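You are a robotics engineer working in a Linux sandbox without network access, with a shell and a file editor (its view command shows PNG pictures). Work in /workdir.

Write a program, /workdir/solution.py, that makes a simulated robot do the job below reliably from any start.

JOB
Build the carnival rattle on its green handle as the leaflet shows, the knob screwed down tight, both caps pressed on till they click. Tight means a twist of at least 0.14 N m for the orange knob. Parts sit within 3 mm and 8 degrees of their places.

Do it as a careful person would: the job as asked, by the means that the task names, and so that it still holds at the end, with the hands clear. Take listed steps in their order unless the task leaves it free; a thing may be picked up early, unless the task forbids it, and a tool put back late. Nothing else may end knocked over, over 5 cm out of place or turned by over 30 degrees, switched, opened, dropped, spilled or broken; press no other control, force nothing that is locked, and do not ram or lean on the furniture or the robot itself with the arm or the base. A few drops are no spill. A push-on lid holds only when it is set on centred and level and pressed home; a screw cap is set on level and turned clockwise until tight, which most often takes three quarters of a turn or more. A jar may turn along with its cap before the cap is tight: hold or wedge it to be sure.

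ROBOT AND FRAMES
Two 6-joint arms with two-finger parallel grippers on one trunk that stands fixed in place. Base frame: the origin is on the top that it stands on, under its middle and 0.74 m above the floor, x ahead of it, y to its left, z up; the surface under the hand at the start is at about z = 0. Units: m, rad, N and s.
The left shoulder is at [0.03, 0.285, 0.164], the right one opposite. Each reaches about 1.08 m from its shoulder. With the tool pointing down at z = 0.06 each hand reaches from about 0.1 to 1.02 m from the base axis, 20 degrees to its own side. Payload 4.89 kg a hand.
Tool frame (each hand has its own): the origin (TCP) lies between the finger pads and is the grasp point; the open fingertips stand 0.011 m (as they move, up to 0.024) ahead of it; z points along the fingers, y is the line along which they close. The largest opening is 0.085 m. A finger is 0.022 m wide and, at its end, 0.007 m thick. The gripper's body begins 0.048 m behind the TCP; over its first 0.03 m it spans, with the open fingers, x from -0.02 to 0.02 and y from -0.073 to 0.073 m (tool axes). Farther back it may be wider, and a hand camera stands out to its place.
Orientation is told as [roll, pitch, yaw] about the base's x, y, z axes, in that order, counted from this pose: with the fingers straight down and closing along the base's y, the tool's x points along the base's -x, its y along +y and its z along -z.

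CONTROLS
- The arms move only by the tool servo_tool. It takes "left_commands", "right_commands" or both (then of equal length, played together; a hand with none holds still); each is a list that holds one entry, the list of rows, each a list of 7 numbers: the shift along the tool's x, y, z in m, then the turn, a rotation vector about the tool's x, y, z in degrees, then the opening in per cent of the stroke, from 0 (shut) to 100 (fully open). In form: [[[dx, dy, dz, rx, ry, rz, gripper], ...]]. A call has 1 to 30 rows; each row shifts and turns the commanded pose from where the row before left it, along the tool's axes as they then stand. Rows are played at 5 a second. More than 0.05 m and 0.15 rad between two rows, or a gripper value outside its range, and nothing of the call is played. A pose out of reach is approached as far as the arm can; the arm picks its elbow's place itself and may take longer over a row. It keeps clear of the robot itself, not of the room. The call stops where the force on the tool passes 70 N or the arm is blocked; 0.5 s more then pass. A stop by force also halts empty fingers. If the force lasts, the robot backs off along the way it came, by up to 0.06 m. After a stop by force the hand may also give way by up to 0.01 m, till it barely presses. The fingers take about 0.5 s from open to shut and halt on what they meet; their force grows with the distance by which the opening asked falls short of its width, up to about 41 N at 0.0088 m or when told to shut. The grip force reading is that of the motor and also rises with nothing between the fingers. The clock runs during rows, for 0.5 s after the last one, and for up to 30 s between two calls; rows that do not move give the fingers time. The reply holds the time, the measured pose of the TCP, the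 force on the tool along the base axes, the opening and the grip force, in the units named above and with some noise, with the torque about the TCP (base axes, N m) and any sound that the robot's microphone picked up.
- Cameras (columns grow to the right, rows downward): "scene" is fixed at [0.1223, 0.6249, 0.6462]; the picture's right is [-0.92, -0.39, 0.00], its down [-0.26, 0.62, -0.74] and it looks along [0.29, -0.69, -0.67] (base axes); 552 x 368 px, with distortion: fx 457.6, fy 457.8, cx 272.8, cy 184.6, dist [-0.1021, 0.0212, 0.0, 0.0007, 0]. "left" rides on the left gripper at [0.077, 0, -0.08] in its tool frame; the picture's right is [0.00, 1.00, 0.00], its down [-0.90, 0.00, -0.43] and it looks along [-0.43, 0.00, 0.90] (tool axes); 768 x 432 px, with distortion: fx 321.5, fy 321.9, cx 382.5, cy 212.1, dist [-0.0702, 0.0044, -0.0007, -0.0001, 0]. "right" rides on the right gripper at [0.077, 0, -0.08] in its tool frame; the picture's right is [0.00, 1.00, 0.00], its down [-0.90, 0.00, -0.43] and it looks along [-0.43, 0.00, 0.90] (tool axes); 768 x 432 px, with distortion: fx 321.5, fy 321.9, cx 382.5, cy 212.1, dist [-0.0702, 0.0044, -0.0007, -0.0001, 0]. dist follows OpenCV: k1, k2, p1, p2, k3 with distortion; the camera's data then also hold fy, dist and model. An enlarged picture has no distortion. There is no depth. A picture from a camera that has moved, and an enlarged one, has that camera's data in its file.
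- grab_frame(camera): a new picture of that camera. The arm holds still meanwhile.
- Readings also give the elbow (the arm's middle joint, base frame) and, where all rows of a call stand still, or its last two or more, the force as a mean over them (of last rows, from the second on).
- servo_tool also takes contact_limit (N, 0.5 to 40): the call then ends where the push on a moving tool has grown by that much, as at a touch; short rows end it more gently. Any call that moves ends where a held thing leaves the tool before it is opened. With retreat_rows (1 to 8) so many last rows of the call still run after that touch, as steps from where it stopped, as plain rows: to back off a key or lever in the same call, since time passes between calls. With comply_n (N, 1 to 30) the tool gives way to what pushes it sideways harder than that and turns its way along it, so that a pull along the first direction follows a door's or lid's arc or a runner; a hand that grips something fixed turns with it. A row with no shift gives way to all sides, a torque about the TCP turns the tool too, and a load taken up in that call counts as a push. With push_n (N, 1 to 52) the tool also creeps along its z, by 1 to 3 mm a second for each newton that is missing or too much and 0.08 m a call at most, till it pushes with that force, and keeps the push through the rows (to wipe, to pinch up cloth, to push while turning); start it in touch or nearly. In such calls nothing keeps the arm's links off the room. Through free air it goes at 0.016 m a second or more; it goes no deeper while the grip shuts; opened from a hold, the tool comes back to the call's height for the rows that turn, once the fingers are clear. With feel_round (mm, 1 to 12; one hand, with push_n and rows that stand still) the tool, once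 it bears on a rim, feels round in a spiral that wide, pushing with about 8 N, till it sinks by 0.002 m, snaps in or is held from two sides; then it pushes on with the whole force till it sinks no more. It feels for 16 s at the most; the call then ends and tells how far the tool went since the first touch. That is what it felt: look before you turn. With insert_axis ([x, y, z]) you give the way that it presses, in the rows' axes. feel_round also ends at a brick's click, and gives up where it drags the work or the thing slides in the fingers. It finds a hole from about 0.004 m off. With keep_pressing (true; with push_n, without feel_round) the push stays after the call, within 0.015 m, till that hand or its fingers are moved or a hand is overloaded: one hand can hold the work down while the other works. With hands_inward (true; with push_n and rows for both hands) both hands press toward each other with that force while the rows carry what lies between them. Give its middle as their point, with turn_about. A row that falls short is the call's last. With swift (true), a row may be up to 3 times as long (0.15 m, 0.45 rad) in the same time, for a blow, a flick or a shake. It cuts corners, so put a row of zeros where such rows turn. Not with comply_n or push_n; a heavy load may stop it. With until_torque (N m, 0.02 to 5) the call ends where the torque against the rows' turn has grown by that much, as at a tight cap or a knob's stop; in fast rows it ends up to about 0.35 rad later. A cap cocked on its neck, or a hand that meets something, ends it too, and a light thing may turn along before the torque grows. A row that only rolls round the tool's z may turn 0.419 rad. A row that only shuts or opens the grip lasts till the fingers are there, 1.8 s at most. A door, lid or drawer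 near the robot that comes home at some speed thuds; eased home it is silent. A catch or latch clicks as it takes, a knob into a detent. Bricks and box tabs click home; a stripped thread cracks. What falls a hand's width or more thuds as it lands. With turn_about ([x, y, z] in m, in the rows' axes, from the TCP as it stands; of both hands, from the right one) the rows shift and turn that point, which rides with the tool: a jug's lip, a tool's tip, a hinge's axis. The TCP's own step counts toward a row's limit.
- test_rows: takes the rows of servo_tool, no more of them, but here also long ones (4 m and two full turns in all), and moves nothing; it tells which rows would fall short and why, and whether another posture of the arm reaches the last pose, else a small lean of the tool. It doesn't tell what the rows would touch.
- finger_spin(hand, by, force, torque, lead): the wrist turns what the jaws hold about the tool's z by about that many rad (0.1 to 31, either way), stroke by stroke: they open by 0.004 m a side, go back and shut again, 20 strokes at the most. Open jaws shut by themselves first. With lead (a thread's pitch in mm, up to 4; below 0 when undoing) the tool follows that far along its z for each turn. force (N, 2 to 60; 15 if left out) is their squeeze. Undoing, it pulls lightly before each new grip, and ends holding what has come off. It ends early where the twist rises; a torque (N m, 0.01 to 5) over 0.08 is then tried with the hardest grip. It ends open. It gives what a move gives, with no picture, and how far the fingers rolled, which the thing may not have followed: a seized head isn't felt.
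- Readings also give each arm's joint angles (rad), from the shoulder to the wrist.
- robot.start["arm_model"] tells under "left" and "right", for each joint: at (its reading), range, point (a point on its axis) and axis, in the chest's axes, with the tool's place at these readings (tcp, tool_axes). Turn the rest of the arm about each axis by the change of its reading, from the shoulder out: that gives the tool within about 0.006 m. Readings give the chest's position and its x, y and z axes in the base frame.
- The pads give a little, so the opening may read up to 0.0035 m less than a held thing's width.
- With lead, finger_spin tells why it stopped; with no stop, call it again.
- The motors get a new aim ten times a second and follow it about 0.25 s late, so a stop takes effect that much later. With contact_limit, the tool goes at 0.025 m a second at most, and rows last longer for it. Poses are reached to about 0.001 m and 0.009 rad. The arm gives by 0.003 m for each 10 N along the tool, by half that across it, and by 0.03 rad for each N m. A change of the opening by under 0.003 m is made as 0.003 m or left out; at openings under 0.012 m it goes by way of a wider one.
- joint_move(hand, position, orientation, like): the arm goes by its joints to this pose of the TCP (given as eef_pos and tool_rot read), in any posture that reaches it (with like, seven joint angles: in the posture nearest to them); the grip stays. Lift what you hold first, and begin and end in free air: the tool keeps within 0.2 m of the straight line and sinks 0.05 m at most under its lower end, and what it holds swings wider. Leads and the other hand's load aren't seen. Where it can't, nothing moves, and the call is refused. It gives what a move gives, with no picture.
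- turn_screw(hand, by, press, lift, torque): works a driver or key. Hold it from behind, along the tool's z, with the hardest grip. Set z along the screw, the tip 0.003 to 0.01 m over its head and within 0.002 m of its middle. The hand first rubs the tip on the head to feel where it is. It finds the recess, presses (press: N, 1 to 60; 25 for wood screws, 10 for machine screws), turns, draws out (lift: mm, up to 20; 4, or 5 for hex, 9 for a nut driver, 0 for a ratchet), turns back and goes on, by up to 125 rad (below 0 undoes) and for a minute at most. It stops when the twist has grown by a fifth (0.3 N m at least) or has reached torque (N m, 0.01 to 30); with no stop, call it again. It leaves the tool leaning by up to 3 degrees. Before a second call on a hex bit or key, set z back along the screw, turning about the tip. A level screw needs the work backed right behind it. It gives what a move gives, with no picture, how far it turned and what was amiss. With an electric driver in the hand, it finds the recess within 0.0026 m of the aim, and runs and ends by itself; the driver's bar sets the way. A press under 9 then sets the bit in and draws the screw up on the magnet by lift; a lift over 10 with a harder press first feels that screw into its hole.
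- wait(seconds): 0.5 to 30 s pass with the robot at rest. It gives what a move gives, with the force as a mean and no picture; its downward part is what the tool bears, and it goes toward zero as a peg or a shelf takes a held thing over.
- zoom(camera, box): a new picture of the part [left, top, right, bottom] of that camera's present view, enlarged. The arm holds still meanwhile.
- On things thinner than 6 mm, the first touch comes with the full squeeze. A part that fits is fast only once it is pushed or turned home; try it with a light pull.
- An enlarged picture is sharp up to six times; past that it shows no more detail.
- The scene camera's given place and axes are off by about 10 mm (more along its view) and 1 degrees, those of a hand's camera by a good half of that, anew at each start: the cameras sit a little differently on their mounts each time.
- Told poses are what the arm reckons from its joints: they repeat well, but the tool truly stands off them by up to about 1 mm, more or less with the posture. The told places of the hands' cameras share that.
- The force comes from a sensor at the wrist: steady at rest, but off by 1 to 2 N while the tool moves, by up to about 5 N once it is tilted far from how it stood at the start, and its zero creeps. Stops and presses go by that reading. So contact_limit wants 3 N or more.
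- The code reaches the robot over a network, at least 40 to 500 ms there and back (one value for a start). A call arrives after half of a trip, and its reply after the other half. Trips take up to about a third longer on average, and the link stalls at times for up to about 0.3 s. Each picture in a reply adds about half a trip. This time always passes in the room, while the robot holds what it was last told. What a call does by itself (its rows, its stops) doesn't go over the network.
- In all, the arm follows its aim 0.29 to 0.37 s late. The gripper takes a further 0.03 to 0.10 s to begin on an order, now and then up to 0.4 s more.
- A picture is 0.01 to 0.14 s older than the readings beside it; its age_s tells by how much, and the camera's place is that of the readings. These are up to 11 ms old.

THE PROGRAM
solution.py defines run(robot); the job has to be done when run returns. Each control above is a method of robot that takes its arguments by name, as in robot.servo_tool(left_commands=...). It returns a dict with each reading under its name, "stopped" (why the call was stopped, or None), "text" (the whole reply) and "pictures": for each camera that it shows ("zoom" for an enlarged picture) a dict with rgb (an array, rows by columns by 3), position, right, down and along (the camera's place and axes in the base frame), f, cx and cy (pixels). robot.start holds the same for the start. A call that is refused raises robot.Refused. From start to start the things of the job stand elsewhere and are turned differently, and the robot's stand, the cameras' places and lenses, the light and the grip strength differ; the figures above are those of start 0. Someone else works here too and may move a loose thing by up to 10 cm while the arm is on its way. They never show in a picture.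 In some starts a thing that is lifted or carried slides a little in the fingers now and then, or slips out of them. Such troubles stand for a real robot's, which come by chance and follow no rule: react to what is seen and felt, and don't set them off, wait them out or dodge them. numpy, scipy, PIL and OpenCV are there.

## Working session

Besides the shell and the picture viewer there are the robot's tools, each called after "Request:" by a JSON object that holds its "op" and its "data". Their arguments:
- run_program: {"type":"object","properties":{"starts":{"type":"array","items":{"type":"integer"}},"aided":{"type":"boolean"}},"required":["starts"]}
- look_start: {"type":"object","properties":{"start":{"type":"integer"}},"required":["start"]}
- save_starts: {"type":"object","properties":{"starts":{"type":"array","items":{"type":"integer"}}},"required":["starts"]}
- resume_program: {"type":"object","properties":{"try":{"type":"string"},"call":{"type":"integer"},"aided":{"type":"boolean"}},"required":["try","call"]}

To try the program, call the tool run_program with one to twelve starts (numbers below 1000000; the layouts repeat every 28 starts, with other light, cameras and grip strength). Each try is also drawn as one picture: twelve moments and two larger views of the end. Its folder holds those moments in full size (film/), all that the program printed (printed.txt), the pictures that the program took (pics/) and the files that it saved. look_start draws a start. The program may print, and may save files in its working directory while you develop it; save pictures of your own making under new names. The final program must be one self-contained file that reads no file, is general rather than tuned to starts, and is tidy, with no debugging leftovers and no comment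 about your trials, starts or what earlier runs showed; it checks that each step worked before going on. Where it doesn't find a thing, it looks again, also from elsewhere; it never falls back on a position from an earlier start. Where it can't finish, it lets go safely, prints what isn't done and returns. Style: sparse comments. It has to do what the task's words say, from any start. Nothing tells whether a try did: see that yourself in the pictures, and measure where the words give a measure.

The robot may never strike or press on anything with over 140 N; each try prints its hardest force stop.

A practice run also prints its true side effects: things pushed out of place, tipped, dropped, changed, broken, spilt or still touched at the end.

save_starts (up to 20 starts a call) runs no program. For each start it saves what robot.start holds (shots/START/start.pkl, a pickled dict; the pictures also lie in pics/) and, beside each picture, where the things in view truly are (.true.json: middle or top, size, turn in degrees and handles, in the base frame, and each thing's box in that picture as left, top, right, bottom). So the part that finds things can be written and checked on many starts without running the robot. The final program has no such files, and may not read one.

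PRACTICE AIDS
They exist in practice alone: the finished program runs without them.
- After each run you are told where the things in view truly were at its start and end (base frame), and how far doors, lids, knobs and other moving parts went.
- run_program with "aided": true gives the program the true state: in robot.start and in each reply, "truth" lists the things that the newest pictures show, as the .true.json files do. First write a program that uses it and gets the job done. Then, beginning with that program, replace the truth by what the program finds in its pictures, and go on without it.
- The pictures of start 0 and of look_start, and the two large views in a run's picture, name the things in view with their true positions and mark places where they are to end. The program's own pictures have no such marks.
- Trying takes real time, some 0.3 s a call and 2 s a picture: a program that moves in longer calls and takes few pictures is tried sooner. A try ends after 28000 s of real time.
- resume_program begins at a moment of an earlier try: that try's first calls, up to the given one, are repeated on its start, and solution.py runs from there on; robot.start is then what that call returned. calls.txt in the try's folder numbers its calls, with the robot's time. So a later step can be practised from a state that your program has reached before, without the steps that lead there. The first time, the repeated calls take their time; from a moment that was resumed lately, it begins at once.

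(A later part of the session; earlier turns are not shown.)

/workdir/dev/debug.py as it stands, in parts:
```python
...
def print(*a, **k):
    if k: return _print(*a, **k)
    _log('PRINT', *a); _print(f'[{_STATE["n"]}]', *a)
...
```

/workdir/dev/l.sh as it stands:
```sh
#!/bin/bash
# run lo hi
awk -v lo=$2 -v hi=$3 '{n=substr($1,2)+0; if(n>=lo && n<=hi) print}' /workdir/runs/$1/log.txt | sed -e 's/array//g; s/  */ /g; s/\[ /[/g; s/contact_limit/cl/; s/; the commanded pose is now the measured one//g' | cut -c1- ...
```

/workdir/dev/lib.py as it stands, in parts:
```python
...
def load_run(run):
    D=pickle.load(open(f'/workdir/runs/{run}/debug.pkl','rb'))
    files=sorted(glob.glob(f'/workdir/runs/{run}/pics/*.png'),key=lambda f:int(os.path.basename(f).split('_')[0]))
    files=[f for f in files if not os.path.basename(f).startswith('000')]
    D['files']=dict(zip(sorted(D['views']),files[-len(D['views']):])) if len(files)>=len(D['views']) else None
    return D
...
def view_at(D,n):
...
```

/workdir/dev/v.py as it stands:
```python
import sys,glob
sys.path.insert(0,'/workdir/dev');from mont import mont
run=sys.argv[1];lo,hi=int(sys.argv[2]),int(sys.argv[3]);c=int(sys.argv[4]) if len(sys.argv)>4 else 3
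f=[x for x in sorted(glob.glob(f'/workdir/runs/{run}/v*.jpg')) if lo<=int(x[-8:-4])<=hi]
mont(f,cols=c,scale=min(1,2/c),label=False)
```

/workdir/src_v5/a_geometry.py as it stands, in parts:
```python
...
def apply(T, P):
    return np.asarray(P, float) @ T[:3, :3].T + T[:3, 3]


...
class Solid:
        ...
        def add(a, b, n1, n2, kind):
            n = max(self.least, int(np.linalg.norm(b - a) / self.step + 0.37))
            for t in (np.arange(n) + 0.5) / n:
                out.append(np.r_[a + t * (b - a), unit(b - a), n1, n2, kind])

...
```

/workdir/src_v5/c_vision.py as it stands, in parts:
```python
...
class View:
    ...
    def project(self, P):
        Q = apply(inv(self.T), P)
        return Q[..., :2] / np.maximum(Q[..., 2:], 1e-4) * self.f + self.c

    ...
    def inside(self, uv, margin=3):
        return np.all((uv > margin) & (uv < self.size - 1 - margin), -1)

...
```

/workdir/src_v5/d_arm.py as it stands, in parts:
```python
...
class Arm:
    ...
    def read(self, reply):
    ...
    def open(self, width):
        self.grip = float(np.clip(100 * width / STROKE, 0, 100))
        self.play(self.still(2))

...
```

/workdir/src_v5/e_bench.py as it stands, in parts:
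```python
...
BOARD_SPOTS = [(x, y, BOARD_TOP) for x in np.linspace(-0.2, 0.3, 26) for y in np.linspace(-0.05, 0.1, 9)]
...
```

Request:
{"op": "run_program", "data": {"starts": [37,101,102,103,104,105,106,107]}}

```text
start 37: the program ran to its end; ended at 713 s after 330 calls; force stops 0; side effects: none; picture: runs/032_start37/film.png
truly, at the start (base frame, m): blue side plate middle [0.418, 0.172, 0.04], turned -90.0 degrees; yellow cog middle [0.268, -0.022, 0.023], turned -46.0 degrees; purple slotted block middle [0.331, 0.243, 0.023], turned 159.0 degrees; thin wooden tongue middle [0.418, -0.02, 0.026], turned -90.0 degrees; red checked side plate middle [0.418, -0.208, 0.022], turned -90.0 degrees; white washer middle [0.348, -0.155, 0.021], turned -90.0 degrees; orange knob middle [0.339, -0.015, 0.02], turned 139.0 degrees; pink cap middle [0.365, -0.124, 0.017], turned 166.0 degrees; pink cap middle [0.393, -0.035, 0.017], turned -147.0 degrees; rattle leaflet middle [0.616, -0.093, 0.133], turned -90.0 degrees; rattle work board middle [0.343, -0.02, 0.05], turned -90.0 degrees; rattle handle middle [0.288, 0.035, 0.082], turned -90.0 degrees
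truly, at the end (base frame, m): blue side plate middle [0.289, -0.022, 0.117], turned -90.0 degrees; yellow cog middle [0.288, 0.035, 0.114], turned 180.0 degrees; purple slotted block middle [0.289, -0.082, 0.114], turned -90.0 degrees; thin wooden tongue middle [0.289, -0.034, 0.113], turned -90.0 degrees; red checked side plate middle [0.289, -0.022, 0.129], turned -89.0 degrees; white washer middle [0.288, 0.036, 0.135], turned -135.0 degrees; orange knob middle [0.288, 0.036, 0.147], turned -180.0 degrees; pink cap middle [0.299, -0.084, 0.139], turned -178.0 degrees; pink cap middle [0.278, -0.084, 0.139], turned 124.0 degrees; folded teal t-shirt middle [0.313, -0.555, 0.031], turned -89.0 degrees; folded teal t-shirt middle [0.323, -0.551, 0.01], turned -91.0 degrees; teal painting t-shirt middle [0.57, -0.514, 0.036], its own corners (two of the hem, then the upper outer ends) [[0.649, -0.51, 0.005], [0.577, -0.518, 0.005], [0.521, -0.416, 0.005], [0.625, -0.591, 0.005]], the middle of its top edge [0.486, -0.491, 0.009], 20% lying open; red tape gun middle [0.187, -0.786, 0.029], turned 10.0 degrees; shirt basket middle [0.573, -0.505, 0.045], turned 90.0 degrees
[330] end 712 s, cpu 71

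start 101: the program ran to its end; ended at 671 s after 316 calls; force stops 0; side effects: none; picture: runs/032_start101/film.png
truly, at the start (base frame, m): blue side plate middle [0.418, 0.172, 0.04], turned -90.0 degrees; yellow cog middle [0.288, -0.151, 0.023], turned -138.0 degrees; purple slotted block middle [0.341, 0.27, 0.023], turned 26.0 degrees; thin wooden tongue middle [0.418, -0.02, 0.026], turned -90.0 degrees; red checked side plate middle [0.418, -0.208, 0.022], turned -90.0 degrees; white washer middle [0.348, -0.155, 0.021], turned -90.0 degrees; orange knob middle [0.268, -0.229, 0.02], turned -79.0 degrees; pink cap middle [0.369, -0.055, 0.017], turned 61.0 degrees; rattle leaflet middle [0.616, -0.085, 0.133], turned -88.0 degrees; teal painting t-shirt middle [0.57, -0.514, 0.036], its own corners (two of the hem, then the upper outer ends) [[0.649, -0.51, 0.005], [0.577, -0.518, 0.005], [0.521, -0.416, 0.005], [0.625, -0.591, 0.005]], the middle of its top edge [0.486, -0.491, 0.009], 20% lying open; shirt basket middle [0.573, -0.505, 0.045], turned 90.0 degrees; rattle handle middle [0.288, 0.035, 0.082], turned -90.0 degrees; rattle work board middle [0.343, -0.02, 0.05], turned -90.0 degrees
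truly, at the end (base frame, m): blue side plate middle [0.289, -0.023, 0.117], turned -90.0 degrees; yellow cog middle [0.288, 0.035, 0.114], turned 178.0 degrees; purple slotted block middle [0.289, -0.083, 0.114], turned -90.0 degrees; thin wooden tongue middle [0.289, -0.035, 0.113], turned -90.0 degrees; red checked side plate middle [0.289, -0.023, 0.129], turned -89.0 degrees; white washer middle [0.288, 0.035, 0.134], turned -44.0 degrees; orange knob middle [0.288, 0.035, 0.147], turned -90.0 degrees; pink cap middle [0.299, -0.084, 0.139], turned -138.0 degrees; pink cap middle [0.278, -0.084, 0.139], turned -87.0 degrees; folded teal t-shirt middle [0.313, -0.555, 0.031], turned -89.0 degrees; folded teal t-shirt middle [0.323, -0.551, 0.01], turned -91.0 degrees; teal painting t-shirt middle [0.57, -0.514, 0.036], its own corners (two of the hem, then the upper outer ends) [[0.649, -0.51, 0.005], [0.577, -0.518, 0.005], [0.521, -0.416, 0.005], [0.625, -0.591, 0.005]], the middle of its top edge [0.486, -0.491, 0.009], 20% lying open; red tape gun middle [0.187, -0.786, 0.029], turned 10.0 degrees; shirt basket middle [0.573, -0.505, 0.045], turned 90.0 degrees
[42] Trying again: the second cap is no longer where it was
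[316] end 671 s, cpu 78

start 102: the program ran to its end; ended at 722 s after 328 calls; force stops 0; side effects: none; picture: runs/032_start102/film.png
truly, at the start (base frame, m): blue side plate middle [0.368, 0.122, 0.04], turned -90.0 degrees; yellow cog middle [0.223, 0.064, 0.023], turned -62.0 degrees; purple slotted block middle [0.31, 0.223, 0.023], turned -157.0 degrees; thin wooden tongue middle [0.368, -0.07, 0.026], turned -90.0 degrees; red checked side plate middle [0.368, -0.258, 0.022], turned -90.0 degrees; white washer middle [0.298, -0.205, 0.021], turned -90.0 degrees; orange knob middle [0.235, -0.215, 0.02], turned 135.0 degrees; rattle leaflet middle [0.578, -0.084, 0.133], turned -89.0 degrees; teal painting t-shirt middle [0.52, -0.564, 0.036], its own corners (two of the hem, then the upper outer ends) [[0.599, -0.56, 0.005], [0.527, -0.568, 0.005], [0.471, -0.466, 0.005], [0.575, -0.641, 0.005]], the middle of its top edge [0.436, -0.541, 0.009], 20% lying open; shirt basket middle [0.523, -0.555, 0.045], turned 90.0 degrees; rattle handle middle [0.238, -0.015, 0.082], turned -90.0 degrees
truly, at the end (base frame, m): blue side plate middle [0.239, -0.073, 0.117], turned -90.0 degrees; yellow cog middle [0.238, -0.015, 0.114], turned -89.0 degrees; purple slotted block middle [0.239, -0.134, 0.114], turned -90.0 degrees; thin wooden tongue middle [0.239, -0.086, 0.113], turned -90.0 degrees; red checked side plate middle [0.239, -0.073, 0.129], turned -90.0 degrees; white washer middle [0.238, -0.015, 0.134], turned -44.0 degrees; orange knob middle [0.238, -0.015, 0.147], turned 91.0 degrees; pink cap middle [0.249, -0.135, 0.139], turned -90.0 degrees; pink cap middle [0.228, -0.135, 0.139], turned 21.0 degrees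; teal painting t-shirt middle [0.52, -0.564, 0.036], its own corners (two of the hem, then the upper outer ends) [[0.599, -0.56, 0.005], [0.527, -0.568, 0.005], [0.471, -0.466, 0.005], [0.575, -0.641, 0.005]], the middle of its top edge [0.436, -0.541, 0.009], 20% lying open; shirt basket middle [0.523, -0.555, 0.045], turned 90.0 degrees; folded teal t-shirt middle [0.263, -0.605, 0.031], turned -89.0 degrees; folded teal t-shirt middle [0.273, -0.601, 0.01], turned -91.0 degrees
[328] end 722 s, cpu 86

start 103: the program ran to its end; ended at 729 s after 335 calls; force stops 0; side effects: none; picture: runs/032_start103/film.png
truly, at the start (base frame, m): blue side plate middle [0.368, 0.122, 0.04], turned -90.0 degrees; yellow cog middle [0.317, -0.013, 0.023], turned -28.0 degrees; purple slotted block middle [0.253, 0.147, 0.023], turned 28.0 degrees; thin wooden tongue middle [0.368, -0.07, 0.026], turned -90.0 degrees; red checked side plate middle [0.368, -0.258, 0.022], turned -90.0 degrees; white washer middle [0.298, -0.205, 0.021], turned -90.0 degrees; orange knob middle [0.32, -0.1, 0.02], turned 168.0 degrees; rattle leaflet middle [0.57, 0.02, 0.133], turned -89.0 degrees; teal painting t-shirt middle [0.52, -0.564, 0.036], its own corners (two of the hem, then the upper outer ends) [[0.599, -0.56, 0.005], [0.527, -0.568, 0.005], [0.471, -0.466, 0.005], [0.575, -0.641, 0.005]], the middle of its top edge [0.436, -0.541, 0.009], 20% lying open; shirt basket middle [0.523, -0.555, 0.045], turned 90.0 degrees; rattle handle middle [0.238, -0.015, 0.082], turned -90.0 degrees
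truly, at the end (base frame, m): blue side plate middle [0.239, -0.073, 0.117], turned -90.0 degrees; yellow cog middle [0.238, -0.015, 0.114], turned -90.0 degrees; purple slotted block middle [0.239, -0.133, 0.114], turned -90.0 degrees; thin wooden tongue middle [0.239, -0.086, 0.113], turned -90.0 degrees; red checked side plate middle [0.238, -0.073, 0.129], turned -89.0 degrees; white washer middle [0.238, -0.015, 0.134], turned -44.0 degrees; orange knob middle [0.238, -0.015, 0.147], turned 60.0 degrees; pink cap middle [0.249, -0.135, 0.139], turned -111.0 degrees; pink cap middle [0.228, -0.135, 0.139], turned -63.0 degrees; teal painting t-shirt middle [0.52, -0.564, 0.036], its own corners (two of the hem, then the upper outer ends) [[0.599, -0.56, 0.005], [0.527, -0.568, 0.005], [0.471, -0.466, 0.005], [0.575, -0.641, 0.005]], the middle of its top edge [0.436, -0.541, 0.009], 20% lying open; shirt basket middle [0.523, -0.555, 0.045], turned 90.0 degrees; folded teal t-shirt middle [0.263, -0.605, 0.031], turned -89.0 degrees; folded teal t-shirt middle [0.273, -0.601, 0.01], turned -91.0 degrees
[335] end 729 s, cpu 76

start 104: the program ran to its end; ended at 78 s after 37 calls; force stops 0; side effects: none; picture: runs/032_start104/film.png
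truly, at the start (base frame, m): blue side plate middle [0.318, 0.122, 0.04], turned -90.0 degrees; yellow cog middle [0.251, 0.013, 0.023], turned 26.0 degrees; thin wooden tongue middle [0.318, -0.07, 0.026], turned -90.0 degrees; red checked side plate middle [0.318, -0.258, 0.022], turned -90.0 degrees; white washer middle [0.248, -0.205, 0.021], turned -90.0 degrees; orange knob middle [0.261, -0.081, 0.02], turned -137.0 degrees; pink cap middle [0.251, -0.032, 0.017], turned 104.0 degrees; pink cap middle [0.2, -0.187, 0.017], turned -56.0 degrees; rattle leaflet middle [0.514, -0.001, 0.133], turned -87.0 degrees; teal painting t-shirt middle [0.47, -0.564, 0.036], its own corners (two of the hem, then the upper outer ends) [[0.549, -0.56, 0.005], [0.477, -0.568, 0.005], [0.421, -0.466, 0.005], [0.525, -0.641, 0.005]], the middle of its top edge [0.386, -0.541, 0.009], 20% lying open; shirt basket middle [0.473, -0.555, 0.045], turned 90.0 degrees
truly, at the end (base frame, m): yellow cog middle [0.251, 0.013, 0.023], turned 26.0 degrees; purple slotted block middle [0.178, 0.185, 0.023], turned -157.0 degrees; thin wooden tongue middle [0.318, -0.07, 0.026], turned -90.0 degrees; red checked side plate middle [0.318, -0.258, 0.022], turned -90.0 degrees; white washer middle [0.248, -0.205, 0.021], turned -90.0 degrees; orange knob middle [0.261, -0.081, 0.02], turned -137.0 degrees; pink cap middle [0.251, -0.032, 0.017], turned 104.0 degrees; teal painting t-shirt middle [0.47, -0.564, 0.036], its own corners (two of the hem, then the upper outer ends) [[0.549, -0.56, 0.005], [0.477, -0.568, 0.005], [0.421, -0.466, 0.005], [0.525, -0.641, 0.005]], the middle of its top edge [0.386, -0.541, 0.009], 20% lying open; shirt basket middle [0.473, -0.555, 0.045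], turned 90.0 degrees; folded teal t-shirt middle [0.213, -0.605, 0.031], turned -89.0 degrees; folded teal t-shirt middle [0.223, -0.601, 0.01], turned -91.0 degrees
[36] Giving up (the left camera could not be calibrated). Not fitted: blue plate, cog, block, tongue, checked plate, washer, knob, first cap, second cap
[37] end 77 s, cpu 8

start 105: the program ran to its end; ended at 733 s after 338 calls; force stops 0; side effects: none; picture: runs/032_start105/film.png
truly, at the start (base frame, m): blue side plate middle [0.418, 0.172, 0.04], turned -90.0 degrees; yellow cog middle [0.357, 0.006, 0.023], turned -115.0 degrees; purple slotted block middle [0.353, 0.227, 0.023], turned -104.0 degrees; thin wooden tongue middle [0.418, -0.02, 0.026], turned -90.0 degrees; red checked side plate middle [0.418, -0.208, 0.022], turned -90.0 degrees; white washer middle [0.348, -0.155, 0.021], turned -90.0 degrees; orange knob middle [0.35, -0.091, 0.02], turned 96.0 degrees; pink cap middle [0.341, -0.049, 0.017], turned -48.0 degrees; pink cap middle [0.266, -0.023, 0.017], turned 162.0 degrees; rattle leaflet middle [0.627, -0.071, 0.133], turned -89.0 degrees; rattle handle middle [0.288, 0.035, 0.082], turned -90.0 degrees
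truly, at the end (base frame, m): blue side plate middle [0.289, -0.023, 0.117], turned -90.0 degrees; yellow cog middle [0.288, 0.035, 0.114], turned 178.0 degrees; purple slotted block middle [0.29, -0.083, 0.114], turned -90.0 degrees; thin wooden tongue middle [0.289, -0.034, 0.113], turned -89.0 degrees; red checked side plate middle [0.289, -0.023, 0.129], turned -89.0 degrees; white washer middle [0.288, 0.035, 0.134], turned -104.0 degrees; orange knob middle [0.288, 0.035, 0.147], turned -31.0 degrees; pink cap middle [0.3, -0.085, 0.139], turned -63.0 degrees; pink cap middle [0.279, -0.085, 0.139], turned -117.0 degrees; folded teal t-shirt middle [0.313, -0.555, 0.031], turned -89.0 degrees; folded teal t-shirt middle [0.323, -0.551, 0.01], turned -91.0 degrees; teal painting t-shirt middle [0.57, -0.514, 0.036], its own corners (two of the hem, then the upper outer ends) [[0.649, -0.51, 0.005], [0.577, -0.518, 0.005], [0.521, -0.416, 0.005], [0.625, -0.591, 0.005]], the middle of its top edge [0.486, -0.491, 0.009], 20% lying open; red tape gun middle [0.187, -0.786, 0.029], turned 10.0 degrees; shirt basket middle [0.573, -0.505, 0.045], turned 90.0 degrees
[230] Trying again: the washer slipped out of the fingers
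[338] end 733 s, cpu 92

start 106: the program ran to its end; ended at 815 s after 352 calls; force stops 0; side effects: none; picture: runs/032_start106/film.png
truly, at the start (base frame, m): blue side plate middle [0.368, 0.122, 0.04], turned -90.0 degrees; yellow cog middle [0.276, -0.258, 0.023], turned 124.0 degrees; purple slotted block middle [0.233, 0.23, 0.023], turned -64.0 degrees; thin wooden tongue middle [0.368, -0.07, 0.026], turned -90.0 degrees; red checked side plate middle [0.368, -0.258, 0.022], turned -90.0 degrees; white washer middle [0.298, -0.205, 0.021], turned -90.0 degrees; orange knob middle [0.299, -0.145, 0.02], turned -40.0 degrees; pink cap middle [0.338, -0.101, 0.017], turned -19.0 degrees; rattle leaflet middle [0.551, -0.08, 0.133], turned -94.0 degrees; rattle work board middle [0.293, -0.07, 0.05], turned -90.0 degrees; shirt basket middle [0.523, -0.555, 0.045], turned 90.0 degrees; teal painting t-shirt middle [0.52, -0.564, 0.036], its own corners (two of the hem, then the upper outer ends) [[0.599, -0.56, 0.005], [0.527, -0.568, 0.005], [0.471, -0.466, 0.005], [0.575, -0.641, 0.005]], the middle of its top edge [0.436, -0.541, 0.009], 20% lying open
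truly, at the end (base frame, m): blue side plate middle [0.239, -0.072, 0.117], turned -90.0 degrees; yellow cog middle [0.238, -0.015, 0.114], turned -179.0 degrees; purple slotted block middle [0.239, -0.132, 0.114], turned -90.0 degrees; red checked side plate middle [0.239, -0.072, 0.129], turned -89.0 degrees; orange knob middle [0.238, -0.015, 0.147], turned -119.0 degrees; pink cap middle [0.228, -0.134, 0.139], turned -83.0 degrees; pink cap middle [0.249, -0.134, 0.139], turned -124.0 degrees; teal painting t-shirt middle [0.52, -0.564, 0.036], its own corners (two of the hem, then the upper outer ends) [[0.599, -0.56, 0.005], [0.527, -0.568, 0.005], [0.471, -0.466, 0.005], [0.575, -0.641, 0.005]], the middle of its top edge [0.436, -0.541, 0.009], 20% lying open; shirt basket middle [0.523, -0.555, 0.045], turned 90.0 degrees; folded teal t-shirt middle [0.263, -0.605, 0.031], turned -89.0 degrees; folded teal t-shirt middle [0.273, -0.601, 0.01], turned -91.0 degrees
[262] Trying again: the first cap is no longer where it was
[313] Trying again: the second cap is no longer where it was
[352] end 815 s, cpu 121

start 107: the program ran to its end; ended at 691 s after 315 calls; force stops 0; side effects: none; picture: runs/032_start107/film.png
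truly, at the start (base frame, m): blue side plate middle [0.418, 0.272, 0.04], turned -90.0 degrees; yellow cog middle [0.261, -0.043, 0.023], turned -53.0 degrees; purple slotted block middle [0.266, 0.307, 0.023], turned -11.0 degrees; thin wooden tongue middle [0.418, 0.08, 0.026], turned -90.0 degrees; red checked side plate middle [0.418, -0.108, 0.022], turned -90.0 degrees; white washer middle [0.348, -0.055, 0.021], turned -90.0 degrees; orange knob middle [0.336, 0.052, 0.02], turned 125.0 degrees; rattle leaflet middle [0.626, 0.161, 0.133], turned -92.0 degrees; rattle work board middle [0.343, 0.08, 0.05], turned -90.0 degrees; rattle handle middle [0.288, 0.135, 0.082], turned -90.0 degrees
truly, at the end (base frame, m): blue side plate middle [0.289, 0.078, 0.117], turned -90.0 degrees; yellow cog middle [0.288, 0.136, 0.114], turned -1.0 degrees; purple slotted block middle [0.289, 0.018, 0.114], turned -90.0 degrees; thin wooden tongue middle [0.289, 0.066, 0.113], turned -90.0 degrees; red checked side plate middle [0.289, 0.078, 0.129], turned -90.0 degrees; white washer middle [0.288, 0.136, 0.135], turned -42.0 degrees; orange knob middle [0.288, 0.136, 0.147], turned -120.0 degrees; pink cap middle [0.299, 0.016, 0.139], turned -107.0 degrees; pink cap middle [0.278, 0.016, 0.139], turned -83.0 degrees; red tape gun middle [0.187, -0.686, 0.029], turned 10.0 degrees; carton leaflet middle [0.527, -0.97, 0.133], turned -90.0 degrees; folded teal t-shirt middle [0.313, -0.455, 0.031], turned -89.0 degrees; brown carton left top flap middle [0.278, -0.86, 0.008], turned to 0.0 degrees (shut 90.0, open 0.0); folded teal t-shirt middle [0.323, -0.451, 0.01], turned -91.0 degrees
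truly, parts that move: brown carton left top flap turns from 90 (shut) to 0 (open) degrees: 0 at the start, 0 to 0 on the way, 0 at the end
[315] end 691 s, cpu 80
```

```bash
cd /workdir; dev/l.sh 032_start104 0 40 170 | grep -v "servo r"; python3 dev/v.py 032_start104 14 36 4
```

```text
[1 4s] servo l 15 p [419.4 679. 380.2] r [-0.1 -0.1 0. ] F [0.2 -0.5 0. ] M [0.09 0.04 0.01] w 0.0851 
[1 4s] > find_rig
[3 7s] fit 3 find_rig 0.9 424 (([0. , -0. , 3.87]), ([0.27, 0.16, -0. ]))
[3 7s] > calibrate
[7 16s] fit 6 calibrate 0.91 456 (([0.35, -3.07, 6.89]), ([0.38, 0.42, 0.35]))
[9 21s] fit 8 calibrate 0.98 357 (([5.11, -5.7 , 6.49]), ([0.5 , -0.28, 0.24]))
[11 24s] fit 10 calibrate 1.0 285 (([1.71, -1.12, 5.88]), ([0.35, 0.46, 0.15]))
[13 27s] fit 12 calibrate 0.95 370 (([-2.69, -2.26, 5.97]), ([-0.24, 0.55, 0.02]))
[14 27s] fit 14 calibrate 0.96 323 (([-3.66, -1.43, 6.89]), ([-0.25, 0.25, 0.52]))
[14 27s] mount [81.09 0.68 -74.9 ] rig [188.28 -14.98 0.27] -90.1277471507026
[15 33s] > calibrate
[16 34s] servo l 2 p [419.5 678.8 380.2] r [0. -0.1 0. ] F [0.4 -0.5 -0.3] M [0.09 0.07 0. ] w 0.0851 
[17 39s] servo l 21 p [217.5 -74.4 209.6] r [0. 0. 0.] F [0.6 -0.2 0.1] M [0.03 0.09 -0.02] w 0.0851 
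[19 43s] servo l 13 p [188.4 -74.9 209.2] r [-0.1 0. 89.9] F [0.2 -0.3 0.3] M [0.05 0.07 0.03] w 0.0851 
[19 43s] fit 18 calibrate 0.11 460 (([-6.46, -4.32, 9.76]), ([-0.19, 0.65, 0.79]))
[21 47s] servo l 13 p [227.9 -44.9 259.9] r [-20.3 9.9 -1.8] F [-0.7 0. -0.8] M [-0.01 -0.05 0.07] w 0.0851 
[21 47s] fit 20 calibrate 0.37 323 (([7.64, -3.03, 7.35]), ([-0.27, -3.21, 0.89]))
[23 50s] servo l 8 p [228.1 -74.9 209.9] r [-18.2 17.4 -47.8] F [-0.4 0.8 -0.5] M [-0.11 0. 0.05] w 0.0851 
[23 50s] fit 22 calibrate 0.17 450 (([-7.69, -3.35, 6.45]), ([-3.09, 1.44, 0.96]))
[25 53s] servo l 9 p [188. -74.8 210.1] r [-0.1 0.3 -90. ] F [0.4 0. 0.2] M [0. 0.08 0. ] w 0.0851 
[25 53s] fit 24 calibrate 0.28 370 (([-6.68, 5.2 , 5.97]), ([-0.62, 2.35, 0.56]))
[27 57s] servo l 13 p [218. -74.7 240.4] r [-0.2 -0.3 0.2] F [0.4 -0.2 0.1] M [0. 0.07 -0.01] w 0.0851 
[27 57s] fit 26 calibrate 0.3 357 (([-11.18, 2.95, 20.84]), ([-0.45, 0.14, -1.28]))
[29 61s] servo l 13 p [187.7 -75. 240. ] r [0. -0.1 90. ] F [0.3 -0.4 0.3] M [0.08 0.06 0.02] w 0.0851 
[29 61s] fit 28 calibrate 0.09 421 (([-1.57, 8.5 , -10.29]), ([0.15, 0.41, 0.16]))
[31 66s] servo l 13 p [228.3 -45.1 290.6] r [-20.3 9.6 -1.8] F [-0.7 0.1 -0.7] M [-0.03 -0.04 0.07] w 0.0851 
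[31 66s] fit 30 calibrate 0.35 322 (([3.74, -3.15, -4.05]), ([-1.84, -1.05, 0.41]))
[33 68s] servo l 7 p [228.2 -74.9 239.8] r [-18.6 17.5 -48. ] F [-0.6 0.9 -0.4] M [-0.14 -0.03 0.07] w 0.0851 
[33 68s] fit 32 calibrate 0.18 450 (([-6.19, -3.68, 10.58]), ([-3.09, 1.45, 1.17]))
[35 71s] servo l 8 p [188.3 -75.3 240.4] r [0. 0.2 -89.8] F [0.3 -0.2 0.2] M [0.06 0.08 0.02] w 0.0851 
[35 71s] fit 34 calibrate 0.25 370 (([-6.26, 4.32, 5.94]), ([-1.19, 1.89, 0.34]))
[36 71s] TROUBLE the left camera could not be calibrated
[36 71s] PRINT Giving up (the left camera could not be calibrated). Not fitted: blue plate, cog, block, tongue, checked plate, washer, knob, first cap, second cap
[36 71s] fit 36 calibrate 0.33 381 (([-2.85, 3.71, 6.18]), ([-1.63, 3.29, 0.89]))
[36 71s] > finish
[37 77s] servo l 23 p [421.3 679.9 379.9] r [0.2 0.1 -0.2] F [0.2 -0.3 0.2] M [0.05 0.04 -0.01] w 0.0851 
[37 77s] PRINT end 77 s, cpu 8
```

View /tmp/m.png

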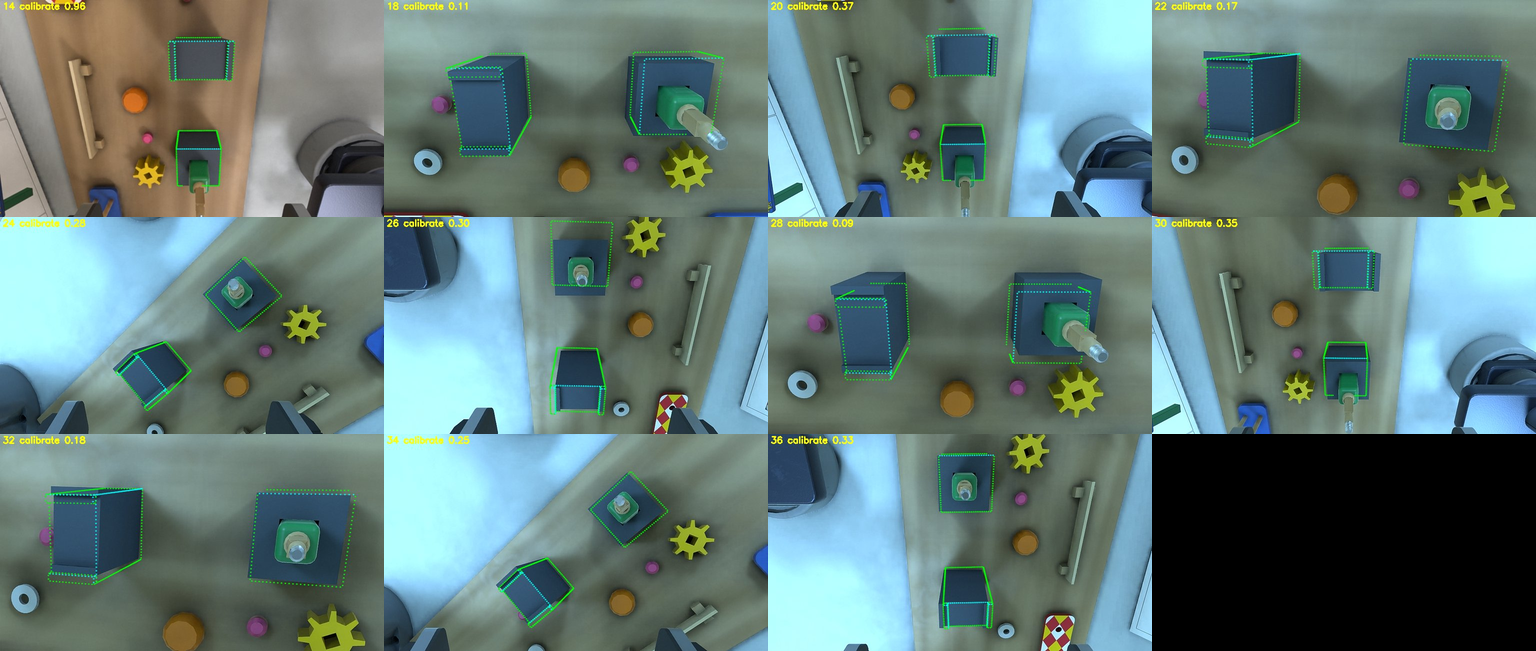

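```bash
cd /workdir && cat dev/lib.py | head -40; ls shots | wc -l; ls runs/032_start104/pics | head -8; ls runs/032_start104/; du -sh runs; python3 - <<'EOF'
import cv2,glob,numpy as np
ims=[]
for s in (104,101,102,103):
    for c in('left','right'):
        f=sorted(glob.glob(f'runs/032_start{s}/pics/000_{c}.png'))
        if f: ims.append(cv2.resize(cv2.imread(f[0]),(384,216)))
if ims: cv2.imwrite('/tmp/m.png',np.vstack([np.hstack(ims[:4]),np.hstack(ims[4:8])]))
print(len(ims))
EOF
```

```text
import pickle,glob,sys,os,json,time
for _f in sorted(glob.glob('/workdir/src/*.py')): exec(compile(open(_f).read(),_f,'exec'))
np.set_printoptions(suppress=True,linewidth=200,precision=2)
def overlay(view,items,scale=1):
    im=np.clip(view.rgb*1.3,0,255).astype(np.uint8)
    if scale!=1: im=cv2.resize(im,None,fx=scale,fy=scale,interpolation=cv2.INTER_CUBIC)
    for shape,T in items:
        i,uv,n,rim=seen_edges(view,shape,T)
        for (u,v),r in zip((uv+.5)*scale-.5,rim): cv2.circle(im,(int(u*16),int(v*16)),14,(0,255,0) if r else (0,255,255),-1,cv2.LINE_AA,4)
    return im
def save(ims,cols=2,out='/tmp/m.png'):
    ims=list(ims)
    H=max(i.shape[0] for i in ims);W=max(i.shape[1] for i in ims)
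    ims=[np.pad(i,((0,H-i.shape[0]),(0,W-i.shape[1]),(0,0))) for i in ims]
    while len(ims)%cols: ims.append(ims[0]*0)
    cv2.imwrite(out,np.vstack([np.hstack(ims[i:i+cols]) for i in range(0,len(ims),cols)])[...,::-1])
class FakeRobot:
    class Refused(Exception): pass
    def __init__(s,n=0): s.start=pickle.load(open(f'/workdir/shots/{n}/start.pkl','rb'))
def load_run(run):
    D=pickle.load(open(f'/workdir/runs/{run}/debug.pkl','rb'))
    files=sorted(glob.glob(f'/workdir/runs/{run}/pics/*.png'),key=lambda f:int(os.path.basename(f).split('_')[0]))
    files=[f for f in files if not os.path.basename(f).startswith('000')]
    D['files']=dict(zip(sorted(D['views']),files[-len(D['views']):])) if len(files)>=len(D['views']) else None
    return D
def job_at(S):
    J=Job(FakeRobot(0));J.rig,J.spindle.T,J.post.T,J.arm=S['rig'],S.get('spindle',S.get('handle')),S.get('post',S['rig']),S['arm'] and getattr(J,S['arm'])
    for p,d in zip(J.parts,S['parts']): p.__dict__.update(d)
    for a,d in zip((J.left,J.right),S['arms']):
        a.__dict__.update({k:v for k,v in d.items() if k!='lens'});a.part=None if d['part'] is None else J.parts[d['part']]
        a.lens=dict(d['lens'],rgb=np.zeros(d['lens']['shape']))
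    J.__dict__.update(S.get('extra',{}))
    return J
def view_at(D,n):
    d=D['views'][n];J=job_at(d['state']);J.arm.T,J.arm.width=d['tool'],d['w']
    rgb=cv2.imread(D['files'][n])[...,::-1].copy()
    if 'zoom' not in D['files'][n]:
        lens=J.arm.lens;K=np.array([[lens['f'],0,lens['cx']],[0,lens['fy'],lens['cy']],[0,0,1]],float)
        wide=np.round(np.array(rgb.shape[1::-1])*1.15).astype(int);flat=np.array([[lens['f'],0,wide[0]/2],[0,lens['f'],wide[1]/2],[0,0,1]])
        rgb=cv2.remap(rgb,*cv2.initUndistortRectifyMap(K,np.array(lens['dist'],float),None,flat,tuple(wide),cv2.CV_32FC1),cv2.INTER_LINEAR)
31
000_left.json
000_left.png
000_right.json
000_right.png
000_scene.json
000_scene.png
004_right.json
004_right.png
calls.txt
debug.pkl
film
film.png
log.txt
pics
printed.txt
solution.py
v0003.jpg
v0006.jpg
v0008.jpg
v0010.jpg
v0012.jpg
v0014.jpg
v0018.jpg
v0020.jpg
v0022.jpg
v0024.jpg
v0026.jpg
v0028.jpg
v0030.jpg
v0032.jpg
v0034.jpg
v0036.jpg
4.6G	runs
8
```

View /tmp/m.png

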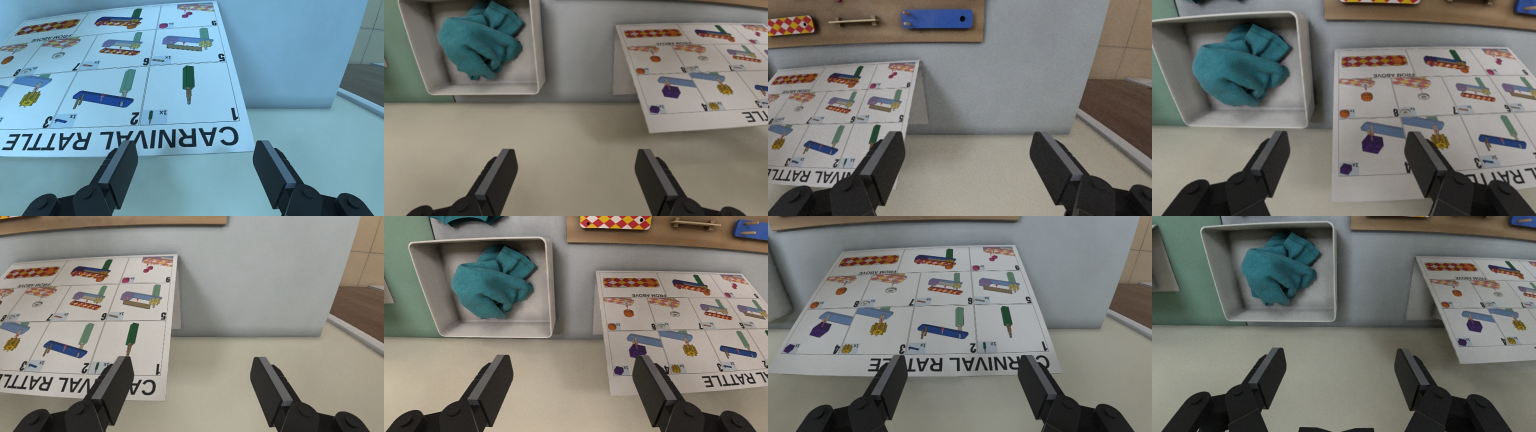

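```bash
cd /workdir && cat > dev/c1.py <<'EOF'
exec(open('/workdir/dev/lib.py').read())
seen=set();rows=[]
for r in sorted(os.listdir('runs'),reverse=True):
    n=r.split('start')[-1]
    if n in seen or not os.path.exists(f'runs/{r}/debug.pkl') or r<'019': continue
    try: D=load_run(r)
    except Exception: continue
    cal=[k for k,v in D['views'].items() if v['tag'].endswith('calibrate')]
    if not D['files'] or len(cal)<10: continue
    seen.add(n);out=f'{n:>4}'
    for arm in('right','left'):
        ks=[k for k in cal if D['views'][k]['state']['arm']==arm][:5];B=[];S=[];Tb=[]
        for k in ks:
            res=view_at(D,k);J,v=res if isinstance(res[0],Job) else res[::-1]
            def col(P):
                uv=v.project(apply(J.rig,P));uv=uv[v.inside(uv)].astype(int);return v.rgb[uv[:,1],uv[:,0]]
            B.append(col(BOARD_SPOTS));S.append(col([(0.118+a,b,.096) for a in(-.004,0,.004) for b in(-.008,0,.008)]));Tb.append(col([(x,y,0) for x in np.linspace(-.1,.2,10) for y in(-.1,-.12)]))
        b,s,t=(np.median(np.vstack(x),0) for x in(B,S,Tb))
        out+=f' | B {b[0]/b[1]:.2f} {b[2]/b[1]:.2f} {b[1]:3.0f} S {s[0]/s[1]:.2f} {s[2]/s[1]:.2f} {s[1]:3.0f} T {t[0]/t[1]:.2f} {t[2]/t[1]:.2f} {t[1]:3.0f}'
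    print(out,flush=True)
EOF
sed -n 41,50p dev/lib.py; python3 dev/c1.py
```

```text
    return J,View(dict(rgb=rgb,f=d['f'],cx=d['c'][0],cy=d['c'][1]),d['T'])
  37 | B 1.23 0.78  88 S 0.90 1.15  61 T 0.96 1.06 159 | B 1.25 0.75  86 S 0.94 1.08  50 T 0.98 1.03 136
 107 | B 1.28 0.71  83 S 0.97 1.08  60 T 1.01 0.97 142 | B 1.29 0.72  83 S 0.98 1.05  55 T 1.01 0.95 144
 106 | B 1.26 0.76  88 S 0.93 1.10  60 T 0.99 1.01 137 | B 1.33 0.70  68 S 1.00 1.03  37 T 1.03 1.00 142
 105 | B 1.28 0.75 101 S 0.95 1.07  74 T 1.01 0.99 172 | B 1.28 0.74  89 S 0.98 1.06  54 T 1.01 0.99 154
 104 | B 1.25 0.74  85 S 0.92 1.08  61 T 1.02 0.99 117 | B 0.86 0.91  87 S 0.61 1.34  67 T 0.69 1.20 174
 103 | B 1.18 0.76  89 S 0.87 1.11  61 T 0.95 1.01 136 | B 1.21 0.74  76 S 0.88 1.07  43 T 0.95 1.03 156
 102 | B 1.26 0.74 102 S 0.97 1.06  69 T 1.01 0.97 149 | B 1.26 0.71  89 S 0.94 1.02  52 T 0.98 0.99 179
 101 | B 1.23 0.77  87 S 0.92 1.11  61 T 0.98 1.01 146 | B 1.25 0.75  77 S 0.93 1.09  46 T 0.97 1.03 132
  30 | B 1.26 0.75  91 S 0.95 1.08  62 T 1.01 0.99 141 | B 1.26 0.74  78 S 0.96 1.08  48 T 0.99 1.00 134
  29 | B 1.32 0.68  68 S 1.00 1.04  46 T 1.05 0.95 119 | B 1.22 0.72  81 S 0.94 1.04  50 T 0.97 0.97 136
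  32 | B 1.21 0.81  89 S 0.89 1.14  64 T 0.95 1.04 144 | B 1.17 0.77  80 S 0.88 1.10  51 T 0.93 1.02 140
  34 | B 1.23 0.75  96 S 0.92 1.08  65 T 0.98 1.00 134 | B 1.24 0.74  68 S 0.92 1.12  52 T 0.96 1.01 148
  31 | B 1.23 0.76  80 S 0.89 1.11  56 T 0.96 1.01 133 | B 1.28 0.71  75 S 0.94 1.04  51 T 1.01 0.96 125
  28 | B 1.18 0.78  97 S 0.87 1.12  67 T 0.93 1.02 146 | B 1.36 0.66  73 S 1.02 0.95  41 T 1.05 0.94 146
   9 | B 1.19 0.77  77 S 0.87 1.12  52 T 0.94 1.02 126 | B 1.17 0.76  76 S 0.86 1.09  43 T 0.92 1.04 130
  14 | B 1.24 0.76  83 S 0.91 1.14  58 T 0.97 1.04 137 | B 1.21 0.78  73 S 0.91 1.14  43 T 0.95 1.05 128
  13 | B 1.17 0.77  92 S 0.86 1.15  65 T 0.92 1.03 159 | B 1.25 0.73  79 S 0.93 1.05  44 T 0.99 0.97 139
  12 | B 1.22 0.72  82 S 0.92 1.10  59 T 0.96 1.01 136 | B 1.22 0.75  92 S 0.95 1.09  57 T 0.97 1.00 160
  11 | B 1.25 0.75 109 S 0.94 1.10  78 T 0.99 1.00 188 | B 1.29 0.74  97 S 0.97 1.03  61 T 1.01 0.99 164
  10 | B 1.18 0.80  91 S 0.88 1.17  65 T 0.94 1.06 151 | B 1.22 0.76  78 S 0.93 1.11  45 T 0.97 1.04 132
   8 | B 1.22 0.77 108 S 0.91 1.11  80 T 0.97 1.02 174 | B 1.23 0.75  93 S 0.94 1.06  50 T 0.97 1.03 176
   7 | B 1.24 0.72  86 S 0.93 1.05  56 T 0.99 0.97 142 | B 1.26 0.72  81 S 0.96 1.00  46 T 0.99 0.96 132
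   4 | B 1.27 0.77  90 S 0.95 1.08  61 T 1.00 1.00 144 | B 1.23 0.75  80 S 0.92 1.08  50 T 0.98 0.97 139
   3 | B 1.42 0.74  76 S 1.04 1.04  54 T 1.10 0.97 130 | B 1.23 0.78  81 S 0.93 1.13  54 T 0.99 1.04 135
   1 | B 1.25 0.74  99 S 0.93 1.10  71 T 0.97 0.99 178 | B 1.18 0.77 103 S 0.91 1.09  67 T 0.94 1.00 174
   0 | B 1.22 0.75  92 S 0.90 1.08  63 T 0.98 1.00 138 | B 1.20 0.71  75 S 0.88 1.05  41 T 0.94 1.00 152
  27 | B 1.26 0.73  81 S 0.92 1.05  61 T 0.99 0.98 138 | B 1.31 0.71  77 S 0.98 1.02  46 T 1.02 0.96 124
  24 | B 1.29 0.75 104 S 0.99 1.04  71 T 1.02 0.97 156 | B 1.31 0.69  84 S 0.98 1.02  49 T 1.03 0.98 176
  23 | B 1.27 0.79  90 S 0.94 1.18  67 T 0.99 1.07 150 | B 1.27 0.80  86 S 0.95 1.13  55 T 0.99 1.03 142
  26 | B 1.29 0.72 103 S 0.97 1.03  72 T 1.03 0.95 164 | B 1.24 0.73  95 S 0.91 1.05  56 T 0.97 1.02 181
  25 | B 1.26 0.74  95 S 0.94 1.06  66 T 1.00 0.98 144 | B 1.19 0.73  74 S 0.86 1.14  44 T 0.91 1.05 156
   2 | B 1.24 0.76  88 S 0.92 1.08  62 T 0.98 1.01 148 | B 1.19 0.75  81 S 0.90 1.08  49 T 0.95 1.01 138
   6 | B 1.22 0.74  86 S 0.90 1.10  58 T 0.96 0.97 108 | B 1.25 0.75  64 S 0.90 1.12  48 T 0.98 1.04 122
  22 | B 1.16 0.77  96 S 0.88 1.12  64 T 0.92 1.02 148 | B 1.25 0.71  79 S 0.91 1.02  46 T 0.96 1.00 156
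  21 | B 1.25 0.75  77 S 0.93 1.11  55 T 0.98 1.02 128 | B 1.23 0.74  70 S 0.91 1.09  43 T 0.98 1.03 115
  20 | B 1.20 0.77 104 S 0.90 1.11  72 T 0.97 1.00 134 | B 1.33 0.71  87 S 1.00 1.06  66 T 1.04 0.97 178
  19 | B 1.17 0.78  92 S 0.88 1.14  65 T 0.93 1.03 152 | B 1.24 0.73  66 S 0.92 1.11  36 T 0.95 1.03 136
  18 | B 1.30 0.76  80 S 0.96 1.09  55 T 1.02 1.00 122 | B 1.24 0.76  74 S 0.93 1.10  40 T 0.97 1.06 150
  17 | B 1.21 0.77 106 S 0.91 1.09  74 T 0.96 1.04 176 | B 1.26 0.77  84 S 0.96 1.08  49 T 0.98 1.02 140
  16 | B 1.24 0.77  83 S 0.90 1.12  59 T 0.98 1.03 142 | B 1.28 0.73  80 S 0.98 1.02  47 T 0.99 0.97 134
  15 | B 1.25 0.77 111 S 0.95 1.09  76 T 1.01 1.00 160 | B 1.23 0.74  84 S 0.91 1.07  46 T 0.95 1.04 168
   5 | B 1.26 0.77  81 S 0.91 1.11  55 T 0.98 1.02 124 | B 1.29 0.69  72 S 0.98 1.05  41 T 1.01 1.00 152
```

Request:
{"op": "save_starts", "data": {"starts": [104,200,201,202,203,204,205,206,207,208,209,210,211,212,213,214,215,216,217,218]}}

```text
shots/104: start.pkl, pics/000_scene.true.json, pics/000_right.true.json, pics/000_left.true.json
shots/200: start.pkl, pics/000_scene.true.json, pics/000_right.true.json, pics/000_left.true.json
shots/201: start.pkl, pics/000_scene.true.json, pics/000_right.true.json, pics/000_left.true.json
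shots/202: start.pkl, pics/000_scene.true.json, pics/000_right.true.json, pics/000_left.true.json
shots/203: start.pkl, pics/000_scene.true.json, pics/000_right.true.json, pics/000_left.true.json
shots/204: start.pkl, pics/000_scene.true.json, pics/000_right.true.json, pics/000_left.true.json
shots/205: start.pkl, pics/000_scene.true.json, pics/000_right.true.json, pics/000_left.true.json
shots/206: start.pkl, pics/000_scene.true.json, pics/000_right.true.json, pics/000_left.true.json
shots/207: start.pkl, pics/000_scene.true.json, pics/000_right.true.json, pics/000_left.true.json
shots/208: start.pkl, pics/000_scene.true.json, pics/000_right.true.json, pics/000_left.true.json
shots/209: start.pkl, pics/000_scene.true.json, pics/000_right.true.json, pics/000_left.true.json
shots/210: start.pkl, pics/000_scene.true.json, pics/000_right.true.json, pics/000_left.true.json
shots/211: start.pkl, pics/000_scene.true.json, pics/000_right.true.json, pics/000_left.true.json
shots/212: start.pkl, pics/000_scene.true.json, pics/000_right.true.json, pics/000_left.true.json
shots/213: start.pkl, pics/000_scene.true.json, pics/000_right.true.json, pics/000_left.true.json
shots/214: start.pkl, pics/000_scene.true.json, pics/000_right.true.json, pics/000_left.true.json
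shots/215: start.pkl, pics/000_scene.true.json, pics/000_right.true.json, pics/000_left.true.json
shots/216: start.pkl, pics/000_scene.true.json, pics/000_right.true.json, pics/000_left.true.json
shots/217: start.pkl, pics/000_scene.true.json, pics/000_right.true.json, pics/000_left.true.json
shots/218: start.pkl, pics/000_scene.true.json, pics/000_right.true.json, pics/000_left.true.json
```

Request:
{"op": "save_starts", "data": {"starts": [220,221,222,223,224,225,226,227,228,229,230,231,232,233,234,235,236,237,238,239]}}

```text
shots/220: start.pkl, pics/000_scene.true.json, pics/000_right.true.json, pics/000_left.true.json
shots/221: start.pkl, pics/000_scene.true.json, pics/000_right.true.json, pics/000_left.true.json
shots/222: start.pkl, pics/000_scene.true.json, pics/000_right.true.json, pics/000_left.true.json
shots/223: start.pkl, pics/000_scene.true.json, pics/000_right.true.json, pics/000_left.true.json
shots/224: start.pkl, pics/000_scene.true.json, pics/000_right.true.json, pics/000_left.true.json
shots/225: start.pkl, pics/000_scene.true.json, pics/000_right.true.json, pics/000_left.true.json
shots/226: start.pkl, pics/000_scene.true.json, pics/000_right.true.json, pics/000_left.true.json
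shots/227: start.pkl, pics/000_scene.true.json, pics/000_right.true.json, pics/000_left.true.json
shots/228: start.pkl, pics/000_scene.true.json, pics/000_right.true.json, pics/000_left.true.json
shots/229: start.pkl, pics/000_scene.true.json, pics/000_right.true.json, pics/000_left.true.json
shots/230: start.pkl, pics/000_scene.true.json, pics/000_right.true.json, pics/000_left.true.json
shots/231: start.pkl, pics/000_scene.true.json, pics/000_right.true.json, pics/000_left.true.json
shots/232: start.pkl, pics/000_scene.true.json, pics/000_right.true.json, pics/000_left.true.json
shots/233: start.pkl, pics/000_scene.true.json, pics/000_right.true.json, pics/000_left.true.json
shots/234: start.pkl, pics/000_scene.true.json, pics/000_right.true.json, pics/000_left.true.json
shots/235: start.pkl, pics/000_scene.true.json, pics/000_right.true.json, pics/000_left.true.json
shots/236: start.pkl, pics/000_scene.true.json, pics/000_right.true.json, pics/000_left.true.json
shots/237: start.pkl, pics/000_scene.true.json, pics/000_right.true.json, pics/000_left.true.json
shots/238: start.pkl, pics/000_scene.true.json, pics/000_right.true.json, pics/000_left.true.json
shots/239: start.pkl, pics/000_scene.true.json, pics/000_right.true.json, pics/000_left.true.json
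```

Request:
{"op": "save_starts", "data": {"starts": [240,241,242,243,244,245,246,247,248,249,250,251,252,253,254,255,256,257,258,259]}}

```text
shots/240: start.pkl, pics/000_scene.true.json, pics/000_right.true.json, pics/000_left.true.json
shots/241: start.pkl, pics/000_scene.true.json, pics/000_right.true.json, pics/000_left.true.json
shots/242: start.pkl, pics/000_scene.true.json, pics/000_right.true.json, pics/000_left.true.json
shots/243: start.pkl, pics/000_scene.true.json, pics/000_right.true.json, pics/000_left.true.json
shots/244: start.pkl, pics/000_scene.true.json, pics/000_right.true.json, pics/000_left.true.json
shots/245: start.pkl, pics/000_scene.true.json, pics/000_right.true.json, pics/000_left.true.json
shots/246: start.pkl, pics/000_scene.true.json, pics/000_right.true.json, pics/000_left.true.json
shots/247: start.pkl, pics/000_scene.true.json, pics/000_right.true.json, pics/000_left.true.json
shots/248: start.pkl, pics/000_scene.true.json, pics/000_right.true.json, pics/000_left.true.json
shots/249: start.pkl, pics/000_scene.true.json, pics/000_right.true.json, pics/000_left.true.json
shots/250: start.pkl, pics/000_scene.true.json, pics/000_right.true.json, pics/000_left.true.json
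shots/251: start.pkl, pics/000_scene.true.json, pics/000_right.true.json, pics/000_left.true.json
shots/252: start.pkl, pics/000_scene.true.json, pics/000_right.true.json, pics/000_left.true.json
shots/253: start.pkl, pics/000_scene.true.json, pics/000_right.true.json, pics/000_left.true.json
shots/254: start.pkl, pics/000_scene.true.json, pics/000_right.true.json, pics/000_left.true.json
shots/255: start.pkl, pics/000_scene.true.json, pics/000_right.true.json, pics/000_left.true.json
shots/256: start.pkl, pics/000_scene.true.json, pics/000_right.true.json, pics/000_left.true.json
shots/257: start.pkl, pics/000_scene.true.json, pics/000_right.true.json, pics/000_left.true.json
shots/258: start.pkl, pics/000_scene.true.json, pics/000_right.true.json, pics/000_left.true.json
shots/259: start.pkl, pics/000_scene.true.json, pics/000_right.true.json, pics/000_left.true.json
```

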